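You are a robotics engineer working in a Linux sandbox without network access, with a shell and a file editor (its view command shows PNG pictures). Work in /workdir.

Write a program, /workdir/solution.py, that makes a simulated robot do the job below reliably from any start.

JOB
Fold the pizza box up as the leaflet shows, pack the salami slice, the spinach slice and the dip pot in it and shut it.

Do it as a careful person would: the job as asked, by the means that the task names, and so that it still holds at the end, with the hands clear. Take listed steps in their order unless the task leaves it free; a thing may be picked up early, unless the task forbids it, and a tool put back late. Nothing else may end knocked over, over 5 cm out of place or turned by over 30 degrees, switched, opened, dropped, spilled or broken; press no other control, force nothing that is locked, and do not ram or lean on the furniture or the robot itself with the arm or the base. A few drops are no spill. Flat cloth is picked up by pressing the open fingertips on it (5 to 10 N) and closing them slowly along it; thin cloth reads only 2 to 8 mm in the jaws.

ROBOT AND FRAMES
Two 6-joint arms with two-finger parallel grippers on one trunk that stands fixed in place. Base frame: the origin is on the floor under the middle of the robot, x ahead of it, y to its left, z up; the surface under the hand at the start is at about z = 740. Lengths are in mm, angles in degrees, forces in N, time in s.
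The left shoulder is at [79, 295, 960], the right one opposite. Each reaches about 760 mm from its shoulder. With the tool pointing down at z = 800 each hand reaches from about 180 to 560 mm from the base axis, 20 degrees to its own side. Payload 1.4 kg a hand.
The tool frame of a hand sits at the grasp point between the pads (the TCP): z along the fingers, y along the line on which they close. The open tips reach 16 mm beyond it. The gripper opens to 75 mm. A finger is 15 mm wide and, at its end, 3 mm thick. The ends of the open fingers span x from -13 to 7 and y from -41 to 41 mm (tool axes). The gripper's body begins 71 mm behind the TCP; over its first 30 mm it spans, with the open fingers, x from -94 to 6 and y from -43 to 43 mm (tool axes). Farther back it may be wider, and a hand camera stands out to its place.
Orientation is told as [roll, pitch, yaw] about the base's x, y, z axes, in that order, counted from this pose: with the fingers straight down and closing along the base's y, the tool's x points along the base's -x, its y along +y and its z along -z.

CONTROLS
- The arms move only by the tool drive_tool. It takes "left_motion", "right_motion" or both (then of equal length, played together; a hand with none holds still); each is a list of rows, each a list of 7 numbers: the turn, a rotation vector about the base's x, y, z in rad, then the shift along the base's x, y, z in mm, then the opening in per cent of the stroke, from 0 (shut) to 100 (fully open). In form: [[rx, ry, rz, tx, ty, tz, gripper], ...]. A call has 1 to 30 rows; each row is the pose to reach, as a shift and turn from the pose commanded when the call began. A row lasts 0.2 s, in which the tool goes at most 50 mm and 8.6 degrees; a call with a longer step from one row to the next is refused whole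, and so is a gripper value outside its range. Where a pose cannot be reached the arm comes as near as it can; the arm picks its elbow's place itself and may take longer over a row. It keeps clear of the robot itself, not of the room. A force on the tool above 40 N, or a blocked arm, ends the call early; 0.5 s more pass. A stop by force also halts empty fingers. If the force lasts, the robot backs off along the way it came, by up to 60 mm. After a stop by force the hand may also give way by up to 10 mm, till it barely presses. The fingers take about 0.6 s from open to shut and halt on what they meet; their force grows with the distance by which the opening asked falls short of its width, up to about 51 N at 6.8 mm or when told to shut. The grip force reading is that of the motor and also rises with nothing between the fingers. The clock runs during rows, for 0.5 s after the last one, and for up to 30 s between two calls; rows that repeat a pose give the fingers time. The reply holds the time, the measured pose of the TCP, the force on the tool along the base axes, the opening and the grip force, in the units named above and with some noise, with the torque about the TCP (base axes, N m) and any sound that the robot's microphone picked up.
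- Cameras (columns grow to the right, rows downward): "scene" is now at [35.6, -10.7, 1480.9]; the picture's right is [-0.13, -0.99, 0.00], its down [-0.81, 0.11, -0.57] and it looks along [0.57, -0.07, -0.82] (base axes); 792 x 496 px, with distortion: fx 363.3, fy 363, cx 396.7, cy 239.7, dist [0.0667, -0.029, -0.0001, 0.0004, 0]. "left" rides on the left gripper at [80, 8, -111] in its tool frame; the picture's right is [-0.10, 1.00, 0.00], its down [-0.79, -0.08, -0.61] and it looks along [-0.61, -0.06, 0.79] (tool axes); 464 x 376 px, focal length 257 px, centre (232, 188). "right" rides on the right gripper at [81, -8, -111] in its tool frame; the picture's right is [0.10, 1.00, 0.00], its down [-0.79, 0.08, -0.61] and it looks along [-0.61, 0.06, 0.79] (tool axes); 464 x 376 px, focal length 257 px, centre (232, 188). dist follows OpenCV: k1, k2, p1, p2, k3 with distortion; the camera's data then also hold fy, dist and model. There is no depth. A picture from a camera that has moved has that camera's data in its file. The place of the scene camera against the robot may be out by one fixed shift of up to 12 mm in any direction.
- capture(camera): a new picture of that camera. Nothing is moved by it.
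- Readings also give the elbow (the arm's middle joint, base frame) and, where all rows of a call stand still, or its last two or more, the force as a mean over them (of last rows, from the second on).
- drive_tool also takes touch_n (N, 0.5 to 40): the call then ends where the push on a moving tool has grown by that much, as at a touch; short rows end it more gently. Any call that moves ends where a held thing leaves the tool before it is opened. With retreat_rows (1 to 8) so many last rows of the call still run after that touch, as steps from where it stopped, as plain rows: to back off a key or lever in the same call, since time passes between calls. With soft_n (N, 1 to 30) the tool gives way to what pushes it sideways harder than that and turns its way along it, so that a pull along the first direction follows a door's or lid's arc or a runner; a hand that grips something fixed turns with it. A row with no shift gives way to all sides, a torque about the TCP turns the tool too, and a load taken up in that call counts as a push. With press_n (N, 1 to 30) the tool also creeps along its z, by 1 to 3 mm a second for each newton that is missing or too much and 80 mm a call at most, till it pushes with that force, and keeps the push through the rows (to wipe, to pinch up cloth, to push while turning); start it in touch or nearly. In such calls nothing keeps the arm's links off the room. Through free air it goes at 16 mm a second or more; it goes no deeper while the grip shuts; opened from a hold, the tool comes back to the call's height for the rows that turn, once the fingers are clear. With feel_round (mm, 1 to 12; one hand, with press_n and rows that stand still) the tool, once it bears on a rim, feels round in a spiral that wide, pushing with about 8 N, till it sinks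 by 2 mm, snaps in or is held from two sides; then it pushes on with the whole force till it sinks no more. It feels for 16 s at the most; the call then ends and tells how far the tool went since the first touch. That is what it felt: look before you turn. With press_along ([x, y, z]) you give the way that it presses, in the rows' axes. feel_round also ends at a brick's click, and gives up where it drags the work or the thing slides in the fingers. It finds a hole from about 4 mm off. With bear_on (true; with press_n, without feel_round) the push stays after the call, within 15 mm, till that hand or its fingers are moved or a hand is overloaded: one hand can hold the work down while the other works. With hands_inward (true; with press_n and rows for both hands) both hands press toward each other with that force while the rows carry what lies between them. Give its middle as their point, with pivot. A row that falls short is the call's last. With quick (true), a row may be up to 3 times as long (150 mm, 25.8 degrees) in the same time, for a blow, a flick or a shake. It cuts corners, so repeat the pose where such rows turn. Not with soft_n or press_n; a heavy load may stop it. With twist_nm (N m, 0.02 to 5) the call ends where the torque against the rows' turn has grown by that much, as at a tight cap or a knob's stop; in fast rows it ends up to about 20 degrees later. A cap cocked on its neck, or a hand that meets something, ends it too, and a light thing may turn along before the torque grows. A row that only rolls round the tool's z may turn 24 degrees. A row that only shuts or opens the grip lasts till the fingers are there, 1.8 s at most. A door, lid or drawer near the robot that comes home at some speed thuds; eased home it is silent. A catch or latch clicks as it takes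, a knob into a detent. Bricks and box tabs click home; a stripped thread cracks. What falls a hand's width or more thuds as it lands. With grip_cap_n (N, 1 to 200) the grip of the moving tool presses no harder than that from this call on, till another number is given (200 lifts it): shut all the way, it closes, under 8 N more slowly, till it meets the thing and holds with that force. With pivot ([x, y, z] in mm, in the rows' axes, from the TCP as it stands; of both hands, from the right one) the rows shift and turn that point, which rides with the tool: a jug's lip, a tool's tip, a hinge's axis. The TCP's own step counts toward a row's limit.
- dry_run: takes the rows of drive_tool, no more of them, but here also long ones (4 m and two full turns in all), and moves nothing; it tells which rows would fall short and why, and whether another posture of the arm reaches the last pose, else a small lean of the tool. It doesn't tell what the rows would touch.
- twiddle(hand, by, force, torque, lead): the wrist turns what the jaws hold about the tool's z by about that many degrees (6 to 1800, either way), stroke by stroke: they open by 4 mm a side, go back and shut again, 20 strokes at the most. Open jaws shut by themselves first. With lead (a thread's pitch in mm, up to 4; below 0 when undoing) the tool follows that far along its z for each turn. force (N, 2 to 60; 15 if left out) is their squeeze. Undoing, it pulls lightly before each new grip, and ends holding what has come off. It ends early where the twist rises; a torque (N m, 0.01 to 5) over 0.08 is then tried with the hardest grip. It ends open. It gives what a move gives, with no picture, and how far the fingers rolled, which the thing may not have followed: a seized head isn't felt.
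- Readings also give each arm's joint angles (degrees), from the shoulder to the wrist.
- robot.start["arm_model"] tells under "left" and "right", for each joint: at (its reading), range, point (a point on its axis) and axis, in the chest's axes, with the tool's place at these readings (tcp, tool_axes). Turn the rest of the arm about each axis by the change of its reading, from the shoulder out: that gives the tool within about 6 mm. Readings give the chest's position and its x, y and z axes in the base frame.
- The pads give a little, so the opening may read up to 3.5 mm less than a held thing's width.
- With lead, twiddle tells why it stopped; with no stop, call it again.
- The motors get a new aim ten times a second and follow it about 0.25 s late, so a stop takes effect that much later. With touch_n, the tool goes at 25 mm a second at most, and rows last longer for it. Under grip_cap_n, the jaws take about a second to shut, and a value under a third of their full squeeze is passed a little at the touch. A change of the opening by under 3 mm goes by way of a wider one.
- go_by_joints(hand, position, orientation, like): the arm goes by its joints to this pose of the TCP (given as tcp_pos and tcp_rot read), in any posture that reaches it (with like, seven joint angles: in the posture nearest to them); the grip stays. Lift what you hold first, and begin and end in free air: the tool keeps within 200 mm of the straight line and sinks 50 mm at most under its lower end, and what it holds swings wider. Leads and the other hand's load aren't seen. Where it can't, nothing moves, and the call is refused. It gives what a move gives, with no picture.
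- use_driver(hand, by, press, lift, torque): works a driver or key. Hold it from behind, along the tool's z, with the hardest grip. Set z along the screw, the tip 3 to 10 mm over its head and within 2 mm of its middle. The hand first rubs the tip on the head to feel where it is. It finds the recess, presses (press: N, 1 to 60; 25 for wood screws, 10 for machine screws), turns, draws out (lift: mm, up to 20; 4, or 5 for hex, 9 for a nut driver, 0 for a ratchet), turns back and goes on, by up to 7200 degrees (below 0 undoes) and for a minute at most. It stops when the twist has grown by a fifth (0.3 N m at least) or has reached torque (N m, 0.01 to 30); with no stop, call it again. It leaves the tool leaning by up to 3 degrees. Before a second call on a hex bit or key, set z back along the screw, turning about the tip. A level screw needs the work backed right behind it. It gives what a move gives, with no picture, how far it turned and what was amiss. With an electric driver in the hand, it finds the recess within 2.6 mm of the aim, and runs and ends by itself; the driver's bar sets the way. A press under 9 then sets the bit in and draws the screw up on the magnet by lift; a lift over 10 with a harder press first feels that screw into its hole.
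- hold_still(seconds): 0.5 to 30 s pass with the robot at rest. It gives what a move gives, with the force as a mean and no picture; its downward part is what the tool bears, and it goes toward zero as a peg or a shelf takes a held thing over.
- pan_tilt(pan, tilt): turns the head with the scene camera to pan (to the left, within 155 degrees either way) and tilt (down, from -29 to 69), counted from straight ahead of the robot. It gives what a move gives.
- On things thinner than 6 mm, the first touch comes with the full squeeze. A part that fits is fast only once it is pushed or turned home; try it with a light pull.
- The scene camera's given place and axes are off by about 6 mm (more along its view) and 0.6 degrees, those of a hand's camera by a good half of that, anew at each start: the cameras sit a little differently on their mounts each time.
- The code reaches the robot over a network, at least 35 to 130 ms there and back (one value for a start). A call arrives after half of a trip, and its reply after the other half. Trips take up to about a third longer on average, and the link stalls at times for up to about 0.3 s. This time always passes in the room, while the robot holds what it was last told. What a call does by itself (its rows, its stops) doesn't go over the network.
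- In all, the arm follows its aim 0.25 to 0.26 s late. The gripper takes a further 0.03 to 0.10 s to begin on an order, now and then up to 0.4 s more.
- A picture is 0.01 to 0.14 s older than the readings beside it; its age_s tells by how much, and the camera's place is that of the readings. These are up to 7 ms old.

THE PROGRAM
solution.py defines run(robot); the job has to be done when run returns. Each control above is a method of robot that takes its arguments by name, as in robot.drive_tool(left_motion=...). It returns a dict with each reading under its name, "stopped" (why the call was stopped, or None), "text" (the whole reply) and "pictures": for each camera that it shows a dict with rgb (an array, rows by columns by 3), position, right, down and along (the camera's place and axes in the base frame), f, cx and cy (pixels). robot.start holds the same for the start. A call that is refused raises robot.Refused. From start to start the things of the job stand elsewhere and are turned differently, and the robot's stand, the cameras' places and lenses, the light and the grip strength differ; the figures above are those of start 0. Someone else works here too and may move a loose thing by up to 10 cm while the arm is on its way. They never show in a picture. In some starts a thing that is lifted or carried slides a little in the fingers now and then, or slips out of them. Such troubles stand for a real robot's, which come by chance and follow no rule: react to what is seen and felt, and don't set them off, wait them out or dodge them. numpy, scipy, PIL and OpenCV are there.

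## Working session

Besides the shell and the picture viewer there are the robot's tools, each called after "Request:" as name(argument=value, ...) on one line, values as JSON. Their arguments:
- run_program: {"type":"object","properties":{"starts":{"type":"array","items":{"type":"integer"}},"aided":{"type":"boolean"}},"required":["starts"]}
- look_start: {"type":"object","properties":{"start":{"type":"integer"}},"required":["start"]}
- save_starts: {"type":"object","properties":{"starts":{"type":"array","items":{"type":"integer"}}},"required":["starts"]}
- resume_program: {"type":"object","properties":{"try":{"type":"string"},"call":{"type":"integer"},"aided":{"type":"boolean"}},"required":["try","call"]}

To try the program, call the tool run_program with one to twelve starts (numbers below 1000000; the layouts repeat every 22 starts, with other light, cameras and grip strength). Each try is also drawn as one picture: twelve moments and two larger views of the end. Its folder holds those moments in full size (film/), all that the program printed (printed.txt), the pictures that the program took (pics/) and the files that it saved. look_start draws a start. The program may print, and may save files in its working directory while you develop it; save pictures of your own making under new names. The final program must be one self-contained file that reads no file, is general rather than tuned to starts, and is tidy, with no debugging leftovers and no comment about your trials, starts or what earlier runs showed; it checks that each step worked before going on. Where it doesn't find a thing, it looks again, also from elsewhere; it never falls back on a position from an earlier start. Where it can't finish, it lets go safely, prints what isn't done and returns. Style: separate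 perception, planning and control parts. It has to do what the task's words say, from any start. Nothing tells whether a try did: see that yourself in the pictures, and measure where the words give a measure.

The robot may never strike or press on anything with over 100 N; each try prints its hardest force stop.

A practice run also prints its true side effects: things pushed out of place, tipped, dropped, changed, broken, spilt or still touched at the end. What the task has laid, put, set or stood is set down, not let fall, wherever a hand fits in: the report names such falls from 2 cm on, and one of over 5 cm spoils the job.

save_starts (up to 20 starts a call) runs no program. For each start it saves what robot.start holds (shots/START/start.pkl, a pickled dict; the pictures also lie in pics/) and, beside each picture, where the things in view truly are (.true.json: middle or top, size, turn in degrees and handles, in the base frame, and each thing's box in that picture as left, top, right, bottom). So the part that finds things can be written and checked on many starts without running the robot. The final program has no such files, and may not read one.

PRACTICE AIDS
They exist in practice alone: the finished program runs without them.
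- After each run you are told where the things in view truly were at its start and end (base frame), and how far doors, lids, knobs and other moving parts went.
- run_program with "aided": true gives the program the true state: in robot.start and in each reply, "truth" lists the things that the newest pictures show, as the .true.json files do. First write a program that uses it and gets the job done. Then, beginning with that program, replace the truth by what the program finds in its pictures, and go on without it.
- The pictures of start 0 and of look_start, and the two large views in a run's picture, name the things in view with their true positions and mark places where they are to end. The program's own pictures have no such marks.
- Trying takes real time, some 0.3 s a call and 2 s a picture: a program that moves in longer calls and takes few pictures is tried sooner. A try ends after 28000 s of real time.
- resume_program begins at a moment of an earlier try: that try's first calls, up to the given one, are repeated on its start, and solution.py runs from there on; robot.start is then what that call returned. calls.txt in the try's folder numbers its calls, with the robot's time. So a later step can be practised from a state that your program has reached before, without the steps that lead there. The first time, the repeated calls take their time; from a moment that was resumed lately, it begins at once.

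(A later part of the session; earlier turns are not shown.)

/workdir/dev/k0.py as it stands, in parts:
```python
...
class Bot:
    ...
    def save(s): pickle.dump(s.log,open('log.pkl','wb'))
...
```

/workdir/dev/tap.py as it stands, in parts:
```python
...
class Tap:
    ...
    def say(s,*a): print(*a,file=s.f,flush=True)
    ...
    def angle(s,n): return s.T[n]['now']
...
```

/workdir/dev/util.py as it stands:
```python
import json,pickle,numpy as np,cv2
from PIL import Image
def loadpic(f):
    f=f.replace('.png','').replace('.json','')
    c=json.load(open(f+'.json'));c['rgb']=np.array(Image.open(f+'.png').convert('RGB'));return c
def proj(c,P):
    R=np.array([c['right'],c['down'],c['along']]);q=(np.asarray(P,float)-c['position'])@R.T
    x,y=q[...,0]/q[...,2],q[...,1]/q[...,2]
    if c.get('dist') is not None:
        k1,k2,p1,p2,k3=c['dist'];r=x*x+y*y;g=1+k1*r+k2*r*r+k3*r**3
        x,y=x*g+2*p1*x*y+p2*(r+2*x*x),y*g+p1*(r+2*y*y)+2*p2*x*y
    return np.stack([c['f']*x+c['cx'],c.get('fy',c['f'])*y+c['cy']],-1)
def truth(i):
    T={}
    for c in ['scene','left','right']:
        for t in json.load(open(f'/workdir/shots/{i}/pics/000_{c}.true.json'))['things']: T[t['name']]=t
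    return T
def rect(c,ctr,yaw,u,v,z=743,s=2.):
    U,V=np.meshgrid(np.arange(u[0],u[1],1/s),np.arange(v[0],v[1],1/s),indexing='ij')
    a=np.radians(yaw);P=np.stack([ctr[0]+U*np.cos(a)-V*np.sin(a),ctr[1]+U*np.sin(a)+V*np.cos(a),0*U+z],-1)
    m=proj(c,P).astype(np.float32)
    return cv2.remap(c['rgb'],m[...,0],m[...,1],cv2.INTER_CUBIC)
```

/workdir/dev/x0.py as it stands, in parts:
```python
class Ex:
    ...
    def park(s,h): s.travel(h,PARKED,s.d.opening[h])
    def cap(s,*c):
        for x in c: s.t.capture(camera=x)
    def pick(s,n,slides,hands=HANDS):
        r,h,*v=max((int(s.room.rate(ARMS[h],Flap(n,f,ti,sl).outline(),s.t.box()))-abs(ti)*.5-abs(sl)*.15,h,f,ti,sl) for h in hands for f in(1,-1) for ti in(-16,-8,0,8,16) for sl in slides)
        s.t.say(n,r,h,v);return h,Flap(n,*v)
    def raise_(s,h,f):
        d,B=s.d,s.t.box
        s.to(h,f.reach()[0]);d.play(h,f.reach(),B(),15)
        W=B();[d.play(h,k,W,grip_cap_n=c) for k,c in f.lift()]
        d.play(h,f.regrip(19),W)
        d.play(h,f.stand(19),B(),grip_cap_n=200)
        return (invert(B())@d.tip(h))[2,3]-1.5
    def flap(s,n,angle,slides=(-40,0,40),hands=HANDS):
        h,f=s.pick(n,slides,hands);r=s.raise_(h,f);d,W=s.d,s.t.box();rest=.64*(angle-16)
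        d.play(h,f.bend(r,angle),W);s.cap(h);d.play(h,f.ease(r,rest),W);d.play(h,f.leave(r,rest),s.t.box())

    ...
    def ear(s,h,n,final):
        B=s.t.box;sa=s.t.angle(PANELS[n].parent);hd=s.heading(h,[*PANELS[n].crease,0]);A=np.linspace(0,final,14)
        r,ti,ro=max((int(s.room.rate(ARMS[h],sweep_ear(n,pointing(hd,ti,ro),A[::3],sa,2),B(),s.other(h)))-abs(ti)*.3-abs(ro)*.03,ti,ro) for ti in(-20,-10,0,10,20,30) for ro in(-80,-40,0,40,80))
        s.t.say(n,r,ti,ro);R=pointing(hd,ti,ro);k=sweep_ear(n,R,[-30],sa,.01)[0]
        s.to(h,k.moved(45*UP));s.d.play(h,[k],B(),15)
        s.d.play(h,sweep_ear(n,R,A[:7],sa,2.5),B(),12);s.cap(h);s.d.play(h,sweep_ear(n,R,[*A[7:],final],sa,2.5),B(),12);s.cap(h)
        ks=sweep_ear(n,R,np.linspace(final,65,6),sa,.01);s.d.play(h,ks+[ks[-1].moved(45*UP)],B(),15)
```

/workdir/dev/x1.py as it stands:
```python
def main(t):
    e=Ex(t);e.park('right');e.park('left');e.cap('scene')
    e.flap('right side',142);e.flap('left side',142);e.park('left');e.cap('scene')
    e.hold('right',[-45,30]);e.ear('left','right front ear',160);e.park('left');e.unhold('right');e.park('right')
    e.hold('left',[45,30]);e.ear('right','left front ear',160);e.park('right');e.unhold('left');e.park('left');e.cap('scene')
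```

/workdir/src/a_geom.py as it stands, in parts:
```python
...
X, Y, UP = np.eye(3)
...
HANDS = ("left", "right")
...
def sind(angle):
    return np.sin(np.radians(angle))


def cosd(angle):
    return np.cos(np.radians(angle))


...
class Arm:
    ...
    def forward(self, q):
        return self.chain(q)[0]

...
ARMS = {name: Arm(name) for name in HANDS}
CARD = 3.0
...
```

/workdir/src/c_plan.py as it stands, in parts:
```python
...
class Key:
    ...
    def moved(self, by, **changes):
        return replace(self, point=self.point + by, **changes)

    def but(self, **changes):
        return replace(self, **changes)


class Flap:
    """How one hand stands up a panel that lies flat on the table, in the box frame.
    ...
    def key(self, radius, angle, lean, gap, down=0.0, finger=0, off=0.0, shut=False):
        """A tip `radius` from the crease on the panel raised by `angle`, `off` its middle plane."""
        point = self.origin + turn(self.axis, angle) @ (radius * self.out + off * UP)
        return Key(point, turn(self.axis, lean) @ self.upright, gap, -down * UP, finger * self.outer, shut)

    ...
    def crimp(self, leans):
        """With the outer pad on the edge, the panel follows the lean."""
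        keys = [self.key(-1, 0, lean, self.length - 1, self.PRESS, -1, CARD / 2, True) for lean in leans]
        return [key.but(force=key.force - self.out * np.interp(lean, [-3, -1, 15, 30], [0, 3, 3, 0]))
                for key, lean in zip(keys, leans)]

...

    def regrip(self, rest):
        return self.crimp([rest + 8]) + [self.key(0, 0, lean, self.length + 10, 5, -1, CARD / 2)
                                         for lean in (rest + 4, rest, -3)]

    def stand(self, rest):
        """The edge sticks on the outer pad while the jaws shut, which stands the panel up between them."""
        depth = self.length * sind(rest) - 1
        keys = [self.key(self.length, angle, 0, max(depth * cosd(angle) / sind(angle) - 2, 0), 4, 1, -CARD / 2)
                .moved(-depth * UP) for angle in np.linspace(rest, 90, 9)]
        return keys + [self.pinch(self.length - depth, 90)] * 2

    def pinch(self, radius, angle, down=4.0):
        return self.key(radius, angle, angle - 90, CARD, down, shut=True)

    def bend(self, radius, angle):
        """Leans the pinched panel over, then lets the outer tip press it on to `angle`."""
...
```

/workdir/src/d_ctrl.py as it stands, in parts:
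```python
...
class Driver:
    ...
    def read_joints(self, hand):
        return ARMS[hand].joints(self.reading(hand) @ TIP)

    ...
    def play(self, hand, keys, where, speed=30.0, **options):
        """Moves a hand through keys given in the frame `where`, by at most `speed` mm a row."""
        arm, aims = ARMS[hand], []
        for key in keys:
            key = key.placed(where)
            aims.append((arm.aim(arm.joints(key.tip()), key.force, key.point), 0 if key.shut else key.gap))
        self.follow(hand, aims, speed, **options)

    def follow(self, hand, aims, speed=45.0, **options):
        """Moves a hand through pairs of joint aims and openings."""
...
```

```bash
cd /workdir; python3 -c "
import json
d=json.load(open('shots/2/pics/000_scene.true.json'))
print({k:v for k,v in d.items() if k!='things'})
for t in d['things']: print(t)
"
```

```text
{'time_s': 0.0}
{'name': 'pizza box', 'centre': [393.0, 113.0, 741.0], 'size': [183.0, 193.0, 3.0], 'yaw': 47.0, 'tilt': 0, 'foot_top_z': [740.0, 743.0], 'box': [234, 217, 369, 354]}
{'name': 'salami slice', 'centre': [577.0, -106.0, 760.0], 'size': [112.0, 50.0, 20.0], 'yaw': -117.0, 'tilt': 0, 'foot_top_z': [750.0, 770.0], 'box': [445, 230, 456, 248]}
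{'name': 'pizza box inside', 'top': [391.0, 114.0, 743.0], 'size': [156.0, 156.0], 'yaw': 47.0}
{'name': 'spinach slice', 'centre': [655.0, -151.0, 760.0], 'size': [112.0, 50.0, 20.0], 'yaw': -123.0, 'tilt': 0, 'foot_top_z': [750.0, 770.0], 'box': [515, 198, 559, 271]}
{'name': 'dip pot', 'centre': [734.0, -191.0, 762.0], 'size': [51.0, 51.0, 24.0], 'yaw': -110.0, 'tilt': 0, 'foot_top_z': [750.0, 774.0], 'box': [560, 192, 592, 224]}
{'name': 'pizza box left front ear', 'centre': [402.0, -56.0, 741.0], 'handles': [[426.0, -64.0, 741.0]], 'moves': 'turns', 'axis': [-0.68, -0.73, 0.0], 'pivot': [381.0, -36.0, 741.0], 'now': -0.0, 'shut_open': [90.0, 0.0], 'box': [366, 319, 405, 354]}
{'name': 'pizza box left back ear', 'centre': [225.0, 111.0, 741.0], 'handles': [[217.0, 132.0, 741.0]], 'moves': 'turns', 'axis': [0.68, 0.73, 0.0], 'pivot': [245.0, 91.0, 741.0], 'now': 0.0, 'shut_open': [90.0, 0.0], 'box': [206, 356, 249, 391]}
{'name': 'pizza box left side', 'centre': [313.0, 28.0, 741.0], 'moves': 'turns', 'axis': [-0.73, 0.68, 0.0], 'pivot': [330.0, 46.0, 741.0], 'now': 0.0, 'shut_open': [90.0, 0.0], 'box': [243, 325, 374, 385]}
{'name': 'pizza box back wall', 'centre': [304.0, 196.0, 741.0], 'moves': 'turns', 'axis': [0.68, 0.73, 0.0], 'pivot': [322.0, 179.0, 741.0], 'now': -0.0, 'shut_open': [90.0, 0.0], 'box': [203, 303, 241, 362]}
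{'name': 'pizza box left lid wing', 'centre': [144.0, 200.0, 741.0], 'handles': [[127.0, 197.0, 741.0]], 'moves': 'turns', 'axis': [-0.73, 0.68, 0.0], 'pivot': [160.0, 212.0, 741.0], 'now': 0.0, 'shut_open': [90.0, 0.0], 'box': [147, 359, 203, 395]}
{'name': 'pizza box inner wall', 'centre': [521.0, -8.0, 741.0], 'handles': [[533.0, -19.0, 741.0]], 'moves': 'turns', 'axis': [-0.68, -0.73, 0.0], 'pivot': [504.0, 8.0, 741.0], 'now': 0.0, 'shut_open': [90.0, 0.0], 'box': [378, 207, 428, 315]}
{'name': 'pizza box wall top', 'centre': [501.0, 10.0, 741.0], 'moves': 'turns', 'axis': [-0.68, -0.73, 0.0], 'pivot': [499.0, 13.0, 741.0], 'now': -0.0, 'shut_open': [90.0, 0.0], 'box': [374, 212, 403, 316]}
{'name': 'pizza box front wall', 'centre': [481.0, 30.0, 741.0], 'moves': 'turns', 'axis': [-0.68, -0.73, 0.0], 'pivot': [463.0, 46.0, 741.0], 'now': -0.0, 'shut_open': [90.0, 0.0], 'box': [344, 210, 401, 325]}
{'name': 'pizza box lid', 'centre': [220.0, 275.0, 741.0], 'moves': 'turns', 'axis': [0.68, 0.73, 0.0], 'pivot': [286.0, 212.0, 741.0], 'now': 0.0, 'shut_open': [90.0, 0.0], 'box': [72, 260, 208, 373]}
{'name': 'pizza box right back ear', 'centre': [384.0, 280.0, 741.0], 'handles': [[366.0, 291.0, 741.0]], 'moves': 'turns', 'axis': [0.68, 0.73, 0.0], 'pivot': [405.0, 262.0, 741.0], 'now': 0.0, 'shut_open': [90.0, 0.0]}
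{'name': 'pizza box right side', 'centre': [472.0, 197.0, 741.0], 'moves': 'turns', 'axis': [0.73, -0.68, 0.0], 'pivot': [455.0, 179.0, 741.0], 'now': 0.0, 'shut_open': [90.0, 0.0], 'box': [289, 191, 342, 227]}
```

View /workdir/runs/025_start2/film.png

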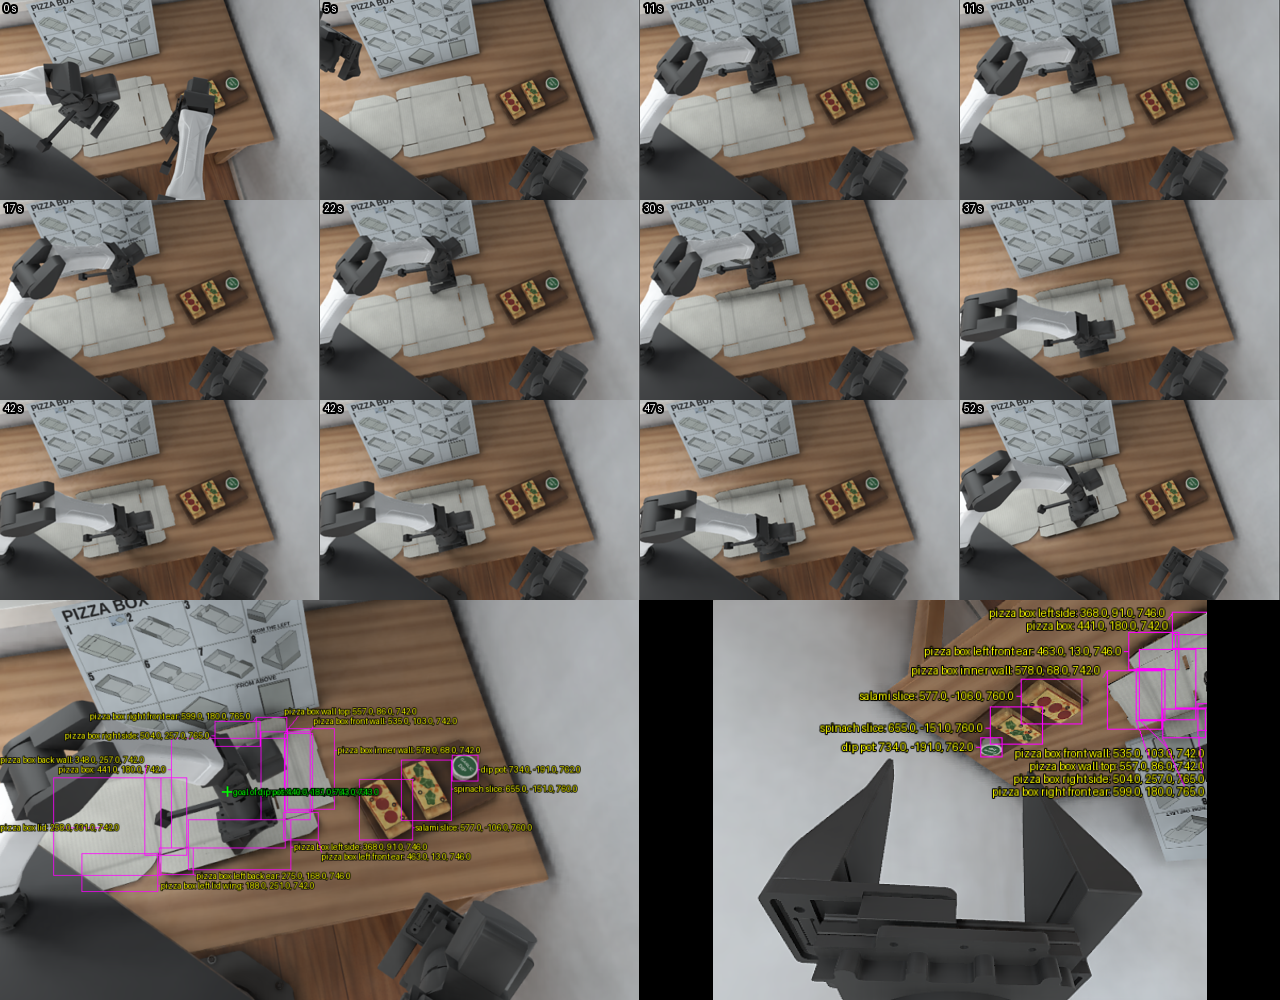

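```bash
cd /workdir; ls runs/003_start21/pics runs/004_start2/pics | head -80
```

```text
runs/003_start21/pics:
000_left.json
000_left.png
000_right.json
000_right.png
000_scene.json
000_scene.png
003_left.json
003_left.png
006_left.json
006_left.png
008_scene.json
008_scene.png

runs/004_start2/pics:
000_left.json
000_left.png
000_right.json
000_right.png
000_scene.json
000_scene.png
003_right.json
003_right.png
006_right.json
006_right.png
007_left.json
007_left.png
009_right.json
009_right.png
010_left.json
010_left.png
012_right.json
012_right.png
017_left.json
017_left.png
020_left.json
020_left.png
022_left.json
022_left.png
025_left.json
025_left.png
027_left.json
027_left.png
029_left.json
029_left.png
032_left.json
032_left.png
034_left.json
034_left.png
036_left.json
036_left.png
039_left.json
039_left.png
041_left.json
041_left.png
044_left.json
044_left.png
046_left.json
046_left.png
049_left.json
049_left.png
051_left.json
051_left.png
054_left.json
054_left.png
059_right.json
059_right.png
061_right.json
061_right.png
063_right.json
063_right.png
065_right.json
065_right.png
068_right.json
068_right.png
070_right.json
070_right.png
073_right.json
073_right.png
075_right.json
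```

```bash
cd /workdir; python3 - <<'E'
from PIL import Image
import glob
a=Image.open('runs/003_start21/pics/008_scene.png');print(a.size)
b=Image.open('runs/003_start21/pics/006_left.png');c=Image.open('runs/003_start21/pics/003_left.png')
M=Image.new('RGB',(1400,570));M.paste(b.resize((696,564),Image.LANCZOS),(0,0));M.paste(c.resize((696,564),Image.LANCZOS),(700,0));M.save('/tmp/a.png')
E
```

```text
(792, 496)
```

View /tmp/a.png

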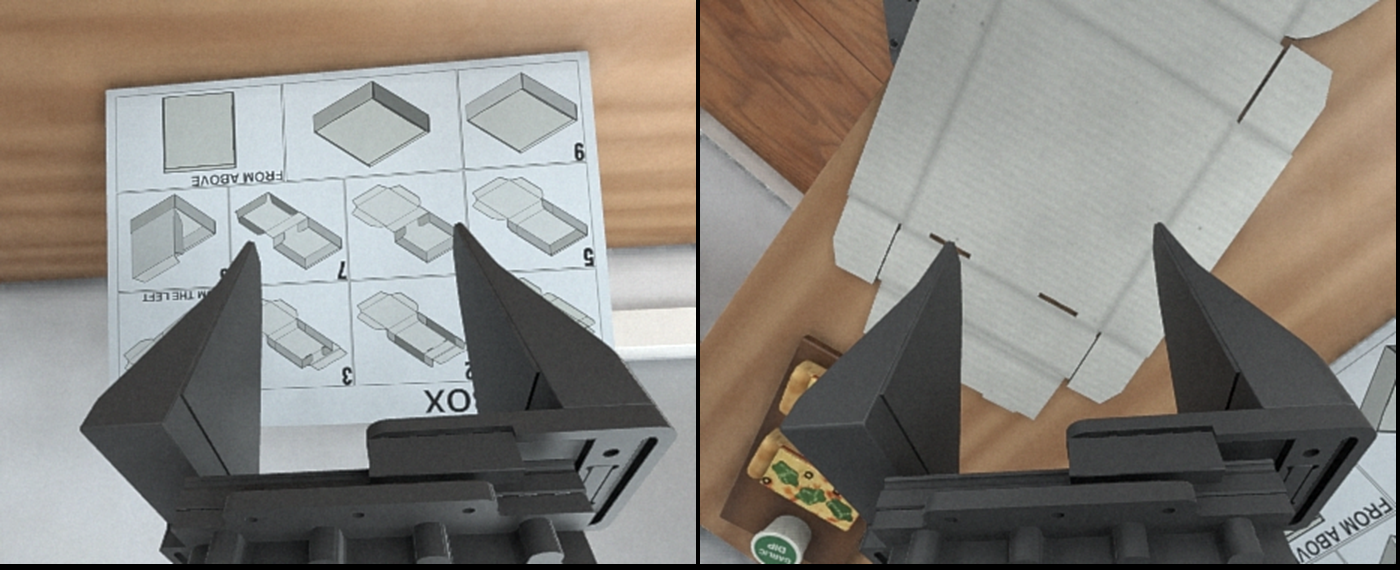

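```bash
cd /workdir; head -c 900 runs/025_start2/calls.txt; echo; cat > dev/x3.py <<'E'
def main(t):
    e=Ex(t);d=e.d
    for h in HANDS: ARMS[h].offsets*=0
    np.set_printoptions(precision=2,suppress=True,linewidth=200)
    rng=np.random.default_rng(0);D=[]
    for h in HANDS: e.park(h)
    for h in HANDS:
        for q0 in([0,10,105,55,90,0],[-5,28,75,40,90,0]):
            q0=np.array(q0,float)
            if h=='left':q0[0]+=25
            d.follow(h,[(q0,40)])
            for k in range(9):
                s=rng.choice([-1,1],6) if k%2==0 else -s
                w=np.array([1.5,1.5,1.5,3,3,3])*s
                if k<4: way=[q0-w]*2+list(np.linspace(q0-w,q0,6))
                elif k<6: way=[q0-w]*3+[q0]
                else: way=[q0+w*a for a in(1,1,-.75,-.75,.55,.55,-.4,-.4,.25,.25,-.15,-.15,0)]
                d.follow(h,[(q,40) for q in way]);err=d.read_joints(h)-q0
                t.say('E',h,k,s,err,np.array(d.reply[h+'_wrist_force']));D.append((h,q0,k,s,err))
        e.park(h)
    pickle.dump(D,open('fr.pkl','wb'))
E
dev/mk x0 x3
```

```text
1 2.4 s drive_tool
2 4.8 s drive_tool
3 5.0 s capture
4 8.6 s drive_tool
5 11.4 s drive_tool
6 13.5 s drive_tool
7 14.9 s drive_tool
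8 15.7 s drive_tool
9 16.7 s drive_tool
10 20.0 s drive_tool
11 22.5 s drive_tool
12 25.3 s drive_tool
13 27.3 s drive_tool
14 27.4 s capture
15 30.3 s drive_tool
16 31.7 s drive_tool
17 34.0 s drive_tool
18 36.8 s drive_tool
19 38.4 s drive_tool
20 39.7 s drive_tool
21 41.0 s drive_tool
22 42.1 s drive_tool
23 45.0 s drive_tool
24 47.4 s drive_tool
25 50.3 s drive_tool
26 52.1 s drive_tool
```

Request:
run_program(starts=[2,24,46], aided=true)

```text
start 2: the program ran to its end; ended at 106 s after 44 calls; force stops 0; side effects: none; picture: runs/026_start2/film.png
truly, at the start (base frame, mm): pizza box middle [393.0, 113.0, 741.0], turned 47.0 degrees; salami slice middle [577.0, -106.0, 760.0], turned -117.0 degrees; pizza box inside top [391.0, 114.0, 743.0], turned 47.0 degrees; spinach slice middle [655.0, -151.0, 760.0], turned -123.0 degrees; dip pot middle [734.0, -191.0, 762.0], turned -110.0 degrees; pizza box left front ear middle [402.0, -56.0, 741.0], turned to -0.0 degrees (shut 90.0, open 0.0); pizza box left back ear middle [225.0, 111.0, 741.0], turned to 0.0 degrees (shut 90.0, open 0.0); pizza box left side middle [313.0, 28.0, 741.0], turned to 0.0 degrees (shut 90.0, open 0.0); pizza box back wall middle [304.0, 196.0, 741.0], turned to -0.0 degrees (shut 90.0, open 0.0); pizza box left lid wing middle [144.0, 200.0, 741.0], turned to 0.0 degrees (shut 90.0, open 0.0); pizza box inner wall middle [521.0, -8.0, 741.0], turned to 0.0 degrees (shut 90.0, open 0.0); pizza box wall top middle [501.0, 10.0, 741.0], turned to -0.0 degrees (shut 90.0, open 0.0); pizza box front wall middle [481.0, 30.0, 741.0], turned to -0.0 degrees (shut 90.0, open 0.0); pizza box lid middle [220.0, 275.0, 741.0], turned to 0.0 degrees (shut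 90.0, open 0.0); pizza box right back ear middle [384.0, 280.0, 741.0], turned to 0.0 degrees (shut 90.0, open 0.0); pizza box right side middle [472.0, 197.0, 741.0], turned to 0.0 degrees (shut 90.0, open 0.0)
truly, at the end (base frame, mm): pizza box middle [393.0, 113.0, 741.0], turned 47.0 degrees; salami slice middle [577.0, -106.0, 760.0], turned -117.0 degrees; pizza box inside top [391.0, 114.0, 743.0], turned 47.0 degrees; spinach slice middle [655.0, -151.0, 760.0], turned -123.0 degrees; dip pot middle [734.0, -191.0, 762.0], turned -110.0 degrees; pizza box right lid wing middle [290.0, 355.0, 741.0], turned to 0.0 degrees (shut 90.0, open 0.0); pizza box lid middle [220.0, 275.0, 741.0], turned to 0.0 degrees (shut 90.0, open 0.0); pizza box right back ear middle [384.0, 280.0, 741.0], turned to 0.0 degrees (shut 90.0, open 0.0); pizza box back wall middle [304.0, 196.0, 741.0], turned to -0.0 degrees (shut 90.0, open 0.0); pizza box lid flap middle [138.0, 351.0, 741.0], turned to 0.0 degrees (shut 90.0, open 0.0); pizza box left lid wing middle [144.0, 200.0, 741.0], turned to 0.0 degrees (shut 90.0, open 0.0); pizza box right side middle [472.0, 197.0, 741.0], turned to 0.0 degrees (shut 90.0, open 0.0); pizza box leaflet middle [605.0, 340.0, 873.0], turned -40.0 degrees; pizza box left back ear middle [225.0, 111.0, 741.0], turned to 0.0 degrees (shut 90.0, open 0.0); pizza box left front ear middle [402.0, -56.0, 741.0], turned to -0.0 degrees (shut 90.0, open 0.0); pizza box left side middle [313.0, 28.0, 741.0], turned to 0.0 degrees (shut 90.0, open 0.0)
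truly, parts that move: pizza box left front ear turns from 90 (shut) to 0 (open) degrees: -0 at the start, -0 to -0 on the way, -0 at the end; pizza box left back ear turns from 90 (shut) to 0 (open) degrees: 0 at the start, 0 to 0 on the way, 0 at the end; pizza box left side turns from 90 (shut) to 0 (open) degrees: 0 at the start, 0 to 0 on the way, 0 at the end; pizza box back wall turns from 90 (shut) to 0 (open) degrees: -0 at the start, -0 to -0 on the way, -0 at the end; pizza box left lid wing turns from 90 (shut) to 0 (open) degrees: 0 at the start, 0 to 0 on the way, 0 at the end; pizza box inner wall turns from 90 (shut) to 0 (open) degrees: 0 at the start, 0 to 0 on the way, 0 at the end; pizza box wall top turns from 90 (shut) to 0 (open) degrees: -0 at the start, -0 to -0 on the way, -0 at the end; pizza box front wall turns from 90 (shut) to 0 (open) degrees: -0 at the start, -0 to -0 on the way, -0 at the end

start 24: the program ran to its end; ended at 104 s after 44 calls; force stops 0; side effects: none; picture: runs/026_start24/film.png
truly, at the start (base frame, mm): pizza box middle [393.0, 113.0, 741.0], turned 47.0 degrees; salami slice middle [577.0, -106.0, 760.0], turned -117.0 degrees; pizza box inside top [391.0, 114.0, 743.0], turned 47.0 degrees; spinach slice middle [655.0, -151.0, 760.0], turned -123.0 degrees; dip pot middle [734.0, -191.0, 762.0], turned -110.0 degrees; pizza box back wall middle [304.0, 196.0, 741.0], turned to -0.0 degrees (shut 90.0, open 0.0); pizza box left back ear middle [225.0, 111.0, 741.0], turned to 0.0 degrees (shut 90.0, open 0.0); pizza box left side middle [313.0, 28.0, 741.0], turned to 0.0 degrees (shut 90.0, open 0.0); pizza box lid middle [220.0, 275.0, 741.0], turned to 0.0 degrees (shut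 90.0, open 0.0); pizza box right back ear middle [384.0, 280.0, 741.0], turned to 0.0 degrees (shut 90.0, open 0.0); pizza box left lid wing middle [144.0, 200.0, 741.0], turned to 0.0 degrees (shut 90.0, open 0.0); pizza box right side middle [472.0, 197.0, 741.0], turned to 0.0 degrees (shut 90.0, open 0.0); pizza box front wall middle [481.0, 30.0, 741.0], turned to -0.0 degrees (shut 90.0, open 0.0); pizza box right lid wing middle [290.0, 355.0, 741.0], turned to 0.0 degrees (shut 90.0, open 0.0); pizza box left front ear middle [402.0, -56.0, 741.0], turned to -0.0 degrees (shut 90.0, open 0.0); pizza box wall top middle [501.0, 11.0, 741.0], turned to -0.0 degrees (shut 90.0, open 0.0)
truly, at the end (base frame, mm): pizza box middle [393.0, 113.0, 741.0], turned 47.0 degrees; salami slice middle [577.0, -106.0, 760.0], turned -117.0 degrees; pizza box inside top [391.0, 114.0, 743.0], turned 47.0 degrees; spinach slice middle [655.0, -151.0, 760.0], turned -123.0 degrees; dip pot middle [734.0, -191.0, 762.0], turned -110.0 degrees; pizza box right lid wing middle [290.0, 355.0, 741.0], turned to 0.0 degrees (shut 90.0, open 0.0); pizza box lid middle [220.0, 275.0, 741.0], turned to 0.0 degrees (shut 90.0, open 0.0); pizza box right back ear middle [384.0, 280.0, 741.0], turned to 0.0 degrees (shut 90.0, open 0.0); pizza box back wall middle [304.0, 196.0, 741.0], turned to -0.0 degrees (shut 90.0, open 0.0); pizza box lid flap middle [138.0, 351.0, 741.0], turned to 0.0 degrees (shut 90.0, open 0.0); pizza box left lid wing middle [144.0, 200.0, 741.0], turned to 0.0 degrees (shut 90.0, open 0.0); pizza box right side middle [472.0, 197.0, 741.0], turned to 0.0 degrees (shut 90.0, open 0.0); pizza box left back ear middle [225.0, 111.0, 741.0], turned to 0.0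 degrees (shut 90.0, open 0.0); pizza box leaflet middle [605.0, 340.0, 873.0], turned -40.0 degrees; pizza box left front ear middle [402.0, -56.0, 741.0], turned to -0.0 degrees (shut 90.0, open 0.0); pizza box left side middle [313.0, 28.0, 741.0], turned to 0.0 degrees (shut 90.0, open 0.0)
truly, parts that move: pizza box back wall turns from 90 (shut) to 0 (open) degrees: -0 at the start, -0 to -0 on the way, -0 at the end; pizza box left back ear turns from 90 (shut) to 0 (open) degrees: 0 at the start, 0 to 0 on the way, 0 at the end; pizza box left side turns from 90 (shut) to 0 (open) degrees: 0 at the start, 0 to 0 on the way, 0 at the end; pizza box lid turns from 90 (shut) to 0 (open) degrees: 0 at the start, 0 to 0 on the way, 0 at the end; pizza box right back ear turns from 90 (shut) to 0 (open) degrees: 0 at the start, 0 to 0 on the way, 0 at the end; pizza box left lid wing turns from 90 (shut) to 0 (open) degrees: 0 at the start, 0 to 0 on the way, 0 at the end; pizza box right side turns from 90 (shut) to 0 (open) degrees: 0 at the start, 0 to 0 on the way, 0 at the end; pizza box front wall turns from 90 (shut) to 0 (open) degrees: -0 at the start, -0 to -0 on the way, -0 at the end

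start 46: the program ran to its end; ended at 108 s after 44 calls; force stops 0; side effects: none; picture: runs/026_start46/film.png
truly, at the start (base frame, mm): pizza box middle [393.0, 113.0, 741.0], turned 47.0 degrees; salami slice middle [577.0, -106.0, 760.0], turned -117.0 degrees; pizza box inside top [391.0, 114.0, 743.0], turned 47.0 degrees; spinach slice middle [655.0, -151.0, 760.0], turned -123.0 degrees; dip pot middle [734.0, -191.0, 762.0], turned -110.0 degrees; pizza box left side middle [313.0, 28.0, 741.0], turned to 0.0 degrees (shut 90.0, open 0.0); pizza box left back ear middle [225.0, 111.0, 741.0], turned to 0.0 degrees (shut 90.0, open 0.0); pizza box back wall middle [304.0, 196.0, 741.0], turned to -0.0 degrees (shut 90.0, open 0.0); pizza box left front ear middle [402.0, -56.0, 741.0], turned to -0.0 degrees (shut 90.0, open 0.0); pizza box front wall middle [481.0, 30.0, 741.0], turned to -0.0 degrees (shut 90.0, open 0.0); pizza box right side middle [472.0, 197.0, 741.0], turned to 0.0 degrees (shut 90.0, open 0.0); pizza box wall top middle [501.0, 10.0, 741.0], turned to -0.0 degrees (shut 90.0, open 0.0); pizza box right back ear middle [384.0, 280.0, 741.0], turned to 0.0 degrees (shut 90.0, open 0.0); pizza box left lid wing middle [144.0, 200.0, 741.0], turned to 0.0 degrees (shut 90.0, open 0.0); pizza box lid middle [220.0, 275.0, 741.0], turned to 0.0 degrees (shut 90.0, open 0.0); pizza box inner wall middle [521.0, -8.0, 741.0], turned to 0.0 degrees (shut 90.0, open 0.0)
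truly, at the end (base frame, mm): pizza box middle [393.0, 113.0, 741.0], turned 47.0 degrees; salami slice middle [577.0, -106.0, 760.0], turned -117.0 degrees; pizza box inside top [391.0, 114.0, 743.0], turned 47.0 degrees; spinach slice middle [655.0, -151.0, 760.0], turned -123.0 degrees; dip pot middle [734.0, -191.0, 762.0], turned -110.0 degrees; pizza box right lid wing middle [290.0, 355.0, 741.0], turned to 0.0 degrees (shut 90.0, open 0.0); pizza box lid middle [220.0, 275.0, 741.0], turned to 0.0 degrees (shut 90.0, open 0.0); pizza box right back ear middle [384.0, 280.0, 741.0], turned to 0.0 degrees (shut 90.0, open 0.0); pizza box back wall middle [304.0, 196.0, 741.0], turned to -0.0 degrees (shut 90.0, open 0.0); pizza box lid flap middle [138.0, 351.0, 741.0], turned to 0.0 degrees (shut 90.0, open 0.0); pizza box left lid wing middle [144.0, 200.0, 741.0], turned to 0.0 degrees (shut 90.0, open 0.0); pizza box right side middle [472.0, 197.0, 741.0], turned to 0.0 degrees (shut 90.0, open 0.0); pizza box left back ear middle [225.0, 111.0, 741.0], turned to 0.0 degrees (shut 90.0, open 0.0); pizza box leaflet middle [605.0, 340.0, 873.0], turned -40.0 degrees; pizza box left front ear middle [402.0, -56.0, 741.0], turned to -0.0 degrees (shut 90.0, open 0.0); pizza box left side middle [313.0, 28.0, 741.0], turned to 0.0 degrees (shut 90.0, open 0.0)
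truly, parts that move: pizza box left side turns from 90 (shut) to 0 (open) degrees: 0 at the start, 0 to 0 on the way, 0 at the end; pizza box left back ear turns from 90 (shut) to 0 (open) degrees: 0 at the start, 0 to 0 on the way, 0 at the end; pizza box back wall turns from 90 (shut) to 0 (open) degrees: -0 at the start, -0 to -0 on the way, -0 at the end; pizza box left front ear turns from 90 (shut) to 0 (open) degrees: -0 at the start, -0 to -0 on the way, -0 at the end; pizza box front wall turns from 90 (shut) to 0 (open) degrees: -0 at the start, -0 to -0 on the way, -0 at the end; pizza box right side turns from 90 (shut) to 0 (open) degrees: 0 at the start, 0 to 0 on the way, 0 at the end; pizza box wall top turns from 90 (shut) to 0 (open) degrees: -0 at the start, -0 to -0 on the way, -0 at the end; pizza box right back ear turns from 90 (shut) to 0 (open) degrees: 0 at the start, 0 to 0 on the way, 0 at the end
```

```bash
cd /workdir; grep '^E left' runs/026_*/log.txt; ls -la --time-style=full-iso runs/02[678]*/log.txt
```

```text
runs/026_start2/log.txt:E left 0 [ 1  1  1 -1 -1 -1] [-0.1  -0.34  0.18 -0.04  0.13  0.19] [-3.1  1.7 -0.2]
runs/026_start2/log.txt:E left 1 [-1 -1 -1  1  1  1] [-0.02  0.36  0.2  -0.15 -0.45 -0.31] [ 1.8 -0.5 -0.3]
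runs/026_start2/log.txt:E left 2 [-1 -1 -1  1  1  1] [ 0.12  0.26  0.15 -0.11 -0.2   0.02] [ 0.2 -1.2 -0.3]
runs/026_start2/log.txt:E left 3 [ 1  1  1 -1 -1 -1] [-0.05 -0.02 -0.45  0.17  0.03  0.15] [-0.5  0.1 -0.5]
runs/026_start2/log.txt:E left 4 [1 1 1 1 1 1] [ 0.03 -0.49 -0.49  0.39  0.02  0.13] [ 2.9 -0.8  0.9]
runs/026_start2/log.txt:E left 5 [-1 -1 -1 -1 -1 -1] [ 0.04 -0.05  0.63 -0.08  0.32  0.14] [-3.2  0.6 -0.9]
runs/026_start2/log.txt:E left 6 [ 1  1 -1  1  1 -1] [-0.14  0.16  0.08 -0.14 -0.21 -0.04] [ 1.  -0.3 -0.5]
runs/026_start2/log.txt:E left 7 [-1 -1  1 -1 -1  1] [-0.24  0.12 -0.36  0.44 -0.16 -0.34] [ 1.6 -0.3  0.5]
runs/026_start2/log.txt:E left 8 [-1  1  1 -1  1  1] [-0.03  0.24 -0.21  0.06 -0.14 -0.22] [-2.9  0.3 -1.2]
runs/026_start2/log.txt:E left 0 [ 1 -1 -1  1 -1  1] [-0.02  0.46  0.19  0.04  0.31 -0.26] [-3.7  1.9 -2.6]
runs/026_start2/log.txt:E left 1 [-1  1  1 -1  1 -1] [-0.2  -0.5   0.09  0.11 -0.62 -0.16] [ 2.4 -0.9  1. ]
runs/026_start2/log.txt:E left 2 [-1 -1 -1 -1 -1 -1] [ 0.14 -0.02  0.5   0.02  0.14  0.19] [-3.3  0.5 -2.2]
runs/026_start2/log.txt:E left 3 [1 1 1 1 1 1] [-0.15 -0.45  0.05 -0.2  -0.13 -0.04] [-0.4  0.5 -0.7]
runs/026_start2/log.txt:E left 4 [-1 -1 -1  1  1  1] [-0.13  0.11  0.5  -0.1  -0.43 -0.58] [-6.1  0.9 -3.4]
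runs/026_start2/log.txt:E left 5 [ 1  1  1 -1 -1 -1] [-0.28 -0.13 -0.51  0.44 -0.09  0.02] [-4.5  2.  -1.3]
runs/026_start2/log.txt:E left 6 [-1  1  1 -1 -1  1] [ 0.03  0.02 -0.03  0.32  0.1  -0.14] [-2.3  0.6 -0.5]
runs/026_start2/log.txt:E left 7 [ 1 -1 -1  1  1 -1] [-0.11 -0.22  0.61 -0.19 -0.14  0.08] [-0.3 -0.1 -0.3]
runs/026_start2/log.txt:E left 8 [ 1  1 -1  1  1  1] [ 0.17  0.04 -0.35  0.31  0.18 -0.03] [-5.9  2.5 -2.5]
runs/026_start24/log.txt:E left 0 [ 1  1  1 -1 -1 -1] [-0.29 -0.17 -0.16  0.23  0.22  0.11] [0.6 1.4 2.1]
runs/026_start24/log.txt:E left 1 [-1 -1 -1  1  1  1] [ 0.02  0.25  0.51 -0.56 -0.21 -0.08] [-1.9 -0.1 -1.2]
runs/026_start24/log.txt:E left 2 [-1 -1 -1  1  1  1] [ 0.07  0.16  0.31 -0.47 -0.44 -0.23] [ 3.5 -1.8 -0.4]
runs/026_start24/log.txt:E left 3 [ 1  1  1 -1 -1 -1] [-0.31  0.16 -0.34  0.48 -0.13 -0.2 ] [-2.5  1.3 -0.1]
runs/026_start24/log.txt:E left 4 [1 1 1 1 1 1] [-0.65 -0.18 -0.17 -0.15 -0.3  -0.54] [ 3.5 -1.6  1.7]
runs/026_start24/log.txt:E left 5 [-1 -1 -1 -1 -1 -1] [-0.21  0.59  0.38 -0.47  0.17 -0.21] [-4.4  0.8 -0.6]
runs/026_start24/log.txt:E left 6 [ 1  1 -1  1  1 -1] [-0.09 -0.02 -0.04  0.06 -0.23 -0.18] [ 1.1 -0.1  0.4]
runs/026_start24/log.txt:E left 7 [-1 -1  1 -1 -1  1] [-0.22 -0.1   0.18 -0.08  0.1  -0.02] [ 2.6 -1.4  0.5]
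runs/026_start24/log.txt:E left 8 [-1  1  1 -1  1  1] [-0.08  0.1   0.13 -0.03  0.    0.02] [-0.7 -1.   0.3]
runs/026_start24/log.txt:E left 0 [ 1 -1 -1  1 -1  1] [-0.11  0.51 -0.34  0.13  0.27 -0.17] [-1.3  1.2 -0.3]
runs/026_start24/log.txt:E left 1 [-1  1  1 -1  1 -1] [-0.1  -0.07 -0.43  0.3  -0.42  0.24] [-2.2  0.9 -0.4]
runs/026_start24/log.txt:E left 2 [-1 -1 -1 -1 -1 -1] [ 0.11  0.51 -0.02  0.51  0.31  0.01] [-0.6 -0.6 -0.8]
runs/026_start24/log.txt:E left 3 [1 1 1 1 1 1] [-0.19 -0.47  0.4  -0.43 -0.24 -0.31] [ 5.4 -2.1  1.3]
runs/026_start24/log.txt:E left 4 [-1 -1 -1  1  1  1] [-0.12  0.45  0.06  0.1  -0.31 -0.42] [-1.4  0.6 -2.2]
runs/026_start24/log.txt:E left 5 [ 1  1  1 -1 -1 -1] [-0.13 -0.61  0.25  0.06  0.14  0.06] [ 5.4 -0.8  1.8]
runs/026_start24/log.txt:E left 6 [-1  1  1 -1 -1  1] [ 0.2   0.09 -0.12  0.23  0.4  -0.  ] [-0.5  0.7 -1.1]
runs/026_start24/log.txt:E left 7 [ 1 -1 -1  1  1 -1] [ 0.08 -0.1   0.56 -0.37 -0.11 -0.01] [ 1.   0.6 -0.6]
runs/026_start24/log.txt:E left 8 [ 1  1 -1  1  1  1] [-0.21  0.12  0.12 -0.14 -0.59 -0.25] [-2.3  0.9  0.8]
runs/026_start46/log.txt:E left 0 [ 1  1  1 -1 -1 -1] [-0.19  0.12 -0.39  0.27  0.12  0.11] [-1.  -0.5  0.3]
runs/026_start46/log.txt:E left 1 [-1 -1 -1  1  1  1] [ 0.08  0.05  0.49 -0.34 -0.35 -0.31] [ 2.8 -1.8  0.4]
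runs/026_start46/log.txt:E left 2 [-1 -1 -1  1  1  1] [ 0.21  0.2   0.24 -0.14 -0.03 -0.19] [ 3.2 -0.8  0. ]
runs/026_start46/log.txt:E left 3 [ 1  1  1 -1 -1 -1] [-0.03 -0.04 -0.18  0.11  0.16  0.36] [-1.1  0.6  1. ]
runs/026_start46/log.txt:E left 4 [1 1 1 1 1 1] [ 0.08 -0.35 -0.52  0.57 -0.1  -0.02] [-4.5  1.9 -0.8]
runs/026_start46/log.txt:E left 5 [-1 -1 -1 -1 -1 -1] [ 0.31  0.28 -0.37  1.    0.35  0.31] [-0.6  0.  -0.2]
runs/026_start46/log.txt:E left 6 [ 1  1 -1  1  1 -1] [-0.1  -0.14  0.18 -0.34 -0.07  0.19] [ 1.8 -2.3 -0.1]
runs/026_start46/log.txt:E left 7 [-1 -1  1 -1 -1  1] [-0.06  0.02  0.01  0.07  0.06 -0.25] [-2.2  0.9 -0.7]
runs/026_start46/log.txt:E left 8 [-1  1  1 -1  1  1] [0.11 0.02 0.09 0.2  0.02 0.11] [-1.3 -0.1 -1. ]
runs/026_start46/log.txt:E left 0 [ 1 -1 -1  1 -1  1] [ 0.17  0.66  0.   -0.17  0.38 -0.03] [-0.3  0.  -0.9]
runs/026_start46/log.txt:E left 1 [-1  1  1 -1  1 -1] [ 0.14 -0.06 -0.27  0.23 -0.11  0.11] [-0.4 -0.4  1.3]
runs/026_start46/log.txt:E left 2 [-1 -1 -1 -1 -1 -1] [0.29 0.36 0.07 0.17 0.41 0.15] [ 1.8 -2.   1.2]
runs/026_start46/log.txt:E left 3 [1 1 1 1 1 1] [-0.03 -0.43  0.59 -0.66 -0.   -0.26] [ 5.3 -1.6  1.3]
runs/026_start46/log.txt:E left 4 [-1 -1 -1  1  1  1] [ 0.25  0.28  0.33 -0.11  0.17 -0.04] [ 4.7 -2.   1.5]
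runs/026_start46/log.txt:E left 5 [ 1  1  1 -1 -1 -1] [ 0.22 -0.29 -0.02 -0.09  0.42  0.42] [ 2.2 -0.3  2.1]
runs/026_start46/log.txt:E left 6 [-1  1  1 -1 -1  1] [ 0.16 -0.05 -0.1   0.25  0.39  0.13] [-1.5  0.3  0.2]
runs/026_start46/log.txt:E left 7 [ 1 -1 -1  1  1 -1] [-0.03  0.27 -0.29  0.33 -0.04  0.22] [ 0.1  0.3 -0.9]
runs/026_start46/log.txt:E left 8 [ 1  1 -1  1  1  1] [-0.03 -0.24  0.89 -0.75 -0.22 -0.03] [-0.9  0.5 -1.5]
-rw-r--r-- 1 agent agent 4456 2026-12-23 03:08:30.949358097 +0000 runs/026_start2/log.txt
-rw-r--r-- 1 agent agent 4469 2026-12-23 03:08:29.606309359 +0000 runs/026_start24/log.txt
-rw-r--r-- 1 agent agent 4455 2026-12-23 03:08:25.657358334 +0000 runs/026_start46/log.txt
```

```bash
cd /workdir; cat > /tmp/q.py <<'E'
import pickle,glob,numpy as np
exec(open('src/a_geom.py').read())
np.set_printoptions(precision=2,suppress=True,linewidth=200)
D=[e for f in glob.glob('runs/026*/fr.pkl') for e in pickle.load(open(f,'rb'))]
for ks in([0,1,2,3],[4,5],[6,7,8]):
    d=[e for e in D if e[2] in ks]
    E=np.array([e[4] for e in d]);S=np.array([e[3] for e in d])
    P=np.array([(ARMS[h].forward(q+er)-ARMS[h].forward(q))[:3,3] for h,q,k,s,er in d])
    f=(E*S).mean(0)
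    P2=np.array([(ARMS[h].forward(q+er-f*s)-ARMS[h].forward(q))[:3,3] for h,q,k,s,er in d])
    print(ks,'fric',f,'res',(E-f*S).std(0),'mean',E.mean(0),'tip',P.std(0),P2.std(0))
E
python3 /tmp/q.py
```

```text
[0, 1, 2, 3] fric [-0.11 -0.26 -0.06 -0.19 -0.19 -0.14] res [0.12 0.19 0.3  0.25 0.17 0.15] mean [ 0.01  0.09  0.02 -0.   -0.   -0.03] tip [1.09 1.   2.44] [0.74 0.66 0.95]
[4, 5] fric [-0.08 -0.34 -0.17 -0.09 -0.1  -0.16] res [0.22 0.19 0.32 0.35 0.2  0.2 ] mean [ 0.03 -0.04  0.07  0.05  0.04 -0.  ] tip [1.43 1.15 3.09] [0.9  1.06 1.39]
[6, 7, 8] fric [-0.03 -0.   -0.08 -0.15 -0.09 -0.05] res [0.12 0.18 0.29 0.23 0.16 0.16] mean [-0.02  0.03  0.04 -0.01 -0.03  0.  ] tip [0.78 0.6  0.92] [0.73 0.54 0.92]
```

```bash
cd /workdir; python3 - <<'E'
import re
s=open('src/c_plan.py').read()
a=s.index("    def regrip(self, rest):");b=s.index("    def pinch(self")
s=s[:a]+'''    def regrip(self, rest):
        """Lets the panel spring back to its rest and straddles it anew, touching nothing."""
        return self.crimp([40, rest + 12, rest + 6]) + [self.key(-6, 0, lean, self.length + 18, 0, -1, 5)
                                                        for lean in (rest + 6, rest + 6, rest + 6, rest, 10, 4, 0)]

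    def stand(self, rest):
        """The edge sticks on the outer pad while the jaws shut, which stands the panel up between them."""
        depth = min(self.length * sind(rest) - 1, 18)
        keys = [self.key(self.length, angle, 0, max(depth * cosd(angle) / sind(angle) - 2, 4), 4, 1, -CARD / 2)
                .moved(-depth * UP) for angle in np.linspace(rest, 72, 10)]
        wide = keys[0].moved(10 * self.out, gap=keys[0].gap + 20, force=-UP)
        return [wide, wide, keys[0].but(force=-UP)] + keys + [self.pinch(self.length - depth, 84)] * 3

'''+s[b:]
open('src/c_plan.py','w').write(s)
s=open('dev/x0.py').read()
s=s.replace("d.play(h,f.stand(19),B(),grip_cap_n=200)","d.play(h,f.stand(s.t.angle(f.name)),B(),grip_cap_n=200)")
s=s.replace("s.t.say(n,r,h,v);return h,Flap(n,*v)","s.t.say(n,r,h,v);f=Flap(n,*v);f.name=n;return h,f")
s=s.replace("d.play(h,f.bend(r,angle),W);s.cap(h);","d.play(h,f.bend(r,angle),W);")
s=s.replace("B(),12);s.cap(h);s.d","B(),12);s.d")
open('dev/x0.py','w').write(s)
E
sed -i 's/142/154/g' dev/x1.py; dev/mk x0 x1; python3 dev/mock.py 2
```

```text
right side 16.0 left [-1, 0, 0]
 left side 14.0 left [1, 8, 0]
 hold 31
 right front ear 23.8 20 40
 hold 35
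 left front ear 35.6 0 80
 mock done/workdir/solution.py:300: RuntimeWarning: divide by zero encountered in scalar divide
  keys = [self.key(self.length, angle, 0, max(depth * cosd(angle) / sind(angle) - 2, 4), 4, 1, -CARD / 2)
```

Request:
run_program(starts=[2], aided=true)

```text
start 2: the program ran to its end; ended at 122 s after 52 calls; force stops 0; side effects: none; picture: runs/027_start2/film.png
truly, at the start (base frame, mm): pizza box middle [393.0, 113.0, 741.0], turned 47.0 degrees; salami slice middle [577.0, -106.0, 760.0], turned -117.0 degrees; pizza box inside top [391.0, 114.0, 743.0], turned 47.0 degrees; spinach slice middle [655.0, -151.0, 760.0], turned -123.0 degrees; dip pot middle [734.0, -191.0, 762.0], turned -110.0 degrees; pizza box left front ear middle [402.0, -56.0, 741.0], turned to -0.0 degrees (shut 90.0, open 0.0); pizza box left back ear middle [225.0, 111.0, 741.0], turned to 0.0 degrees (shut 90.0, open 0.0); pizza box left side middle [313.0, 28.0, 741.0], turned to 0.0 degrees (shut 90.0, open 0.0); pizza box back wall middle [304.0, 196.0, 741.0], turned to -0.0 degrees (shut 90.0, open 0.0); pizza box left lid wing middle [144.0, 200.0, 741.0], turned to 0.0 degrees (shut 90.0, open 0.0); pizza box inner wall middle [521.0, -8.0, 741.0], turned to 0.0 degrees (shut 90.0, open 0.0); pizza box wall top middle [501.0, 10.0, 741.0], turned to -0.0 degrees (shut 90.0, open 0.0); pizza box front wall middle [481.0, 30.0, 741.0], turned to -0.0 degrees (shut 90.0, open 0.0); pizza box lid middle [220.0, 275.0, 741.0], turned to 0.0 degrees (shut 90.0, open 0.0); pizza box right back ear middle [384.0, 280.0, 741.0], turned to 0.0 degrees (shut 90.0, open 0.0); pizza box right side middle [472.0, 197.0, 741.0], turned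 to 0.0 degrees (shut 90.0, open 0.0)
truly, at the end (base frame, mm): pizza box middle [392.0, 117.0, 741.0], turned 47.0 degrees; salami slice middle [577.0, -106.0, 760.0], turned -117.0 degrees; pizza box inside top [391.0, 118.0, 743.0], turned 47.0 degrees; spinach slice middle [655.0, -151.0, 760.0], turned -123.0 degrees; dip pot middle [734.0, -191.0, 762.0], turned -110.0 degrees; pizza box right lid wing middle [289.0, 359.0, 742.0], turned to 0.0 degrees (shut 90.0, open 0.0); pizza box lid middle [219.0, 279.0, 741.0], turned to 0.0 degrees (shut 90.0, open 0.0); pizza box right back ear middle [383.0, 284.0, 742.0], turned to 0.3 degrees (shut 90.0, open 0.0); pizza box back wall middle [303.0, 200.0, 741.0], turned to -0.0 degrees (shut 90.0, open 0.0); pizza box left back ear middle [236.0, 127.0, 765.0], turned to -0.8 degrees (shut 90.0, open 0.0); pizza box lid flap middle [137.0, 355.0, 742.0], turned to 0.0 degrees (shut 90.0, open 0.0); pizza box left lid wing middle [144.0, 203.0, 742.0], turned to 0.1 degrees (shut 90.0, open 0.0); pizza box right side middle [471.0, 202.0, 742.0], turned to 0.0 degrees (shut 90.0, open 0.0); pizza box leaflet middle [605.0, 340.0, 873.0], turned -40.0 degrees; pizza box left side middle [325.0, 45.0, 765.0], turned to 72.4 degrees (shut 90.0, open 0.0); pizza box left front ear middle [413.0, 0.0, 774.0], turned to 86.3 degrees (shut 90.0, open 0.0)
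truly, parts that move: pizza box left front ear turns from 90 (shut) to 0 (open) degrees: -0 at the start, -11.9 to 165.5 on the way, 86.3 at the end; pizza box left back ear turns from 90 (shut) to 0 (open) degrees: 0 at the start, -11.9 to 0.4 on the way, -0.8 at the end; pizza box left side turns from 90 (shut) to 0 (open) degrees: 0 at the start, 0 to 140.9 on the way, 72.4 at the end; pizza box back wall turns from 90 (shut) to 0 (open) degrees: -0 at the start, -0.7 to 0.2 on the way, -0 at the end; pizza box left lid wing turns from 90 (shut) to 0 (open) degrees: 0 at the start, 0 to 0.1 on the way, 0.1 at the end; pizza box inner wall turns from 90 (shut) to 0 (open) degrees: 0 at the start, 0 to 0 on the way, -0 at the end; pizza box wall top turns from 90 (shut) to 0 (open) degrees: -0 at the start, -0 to -0 on the way, -0 at the end; pizza box front wall turns from 90 (shut) to 0 (open) degrees: -0 at the start, -0 to 0.4 on the way, 0.4 at the end
```

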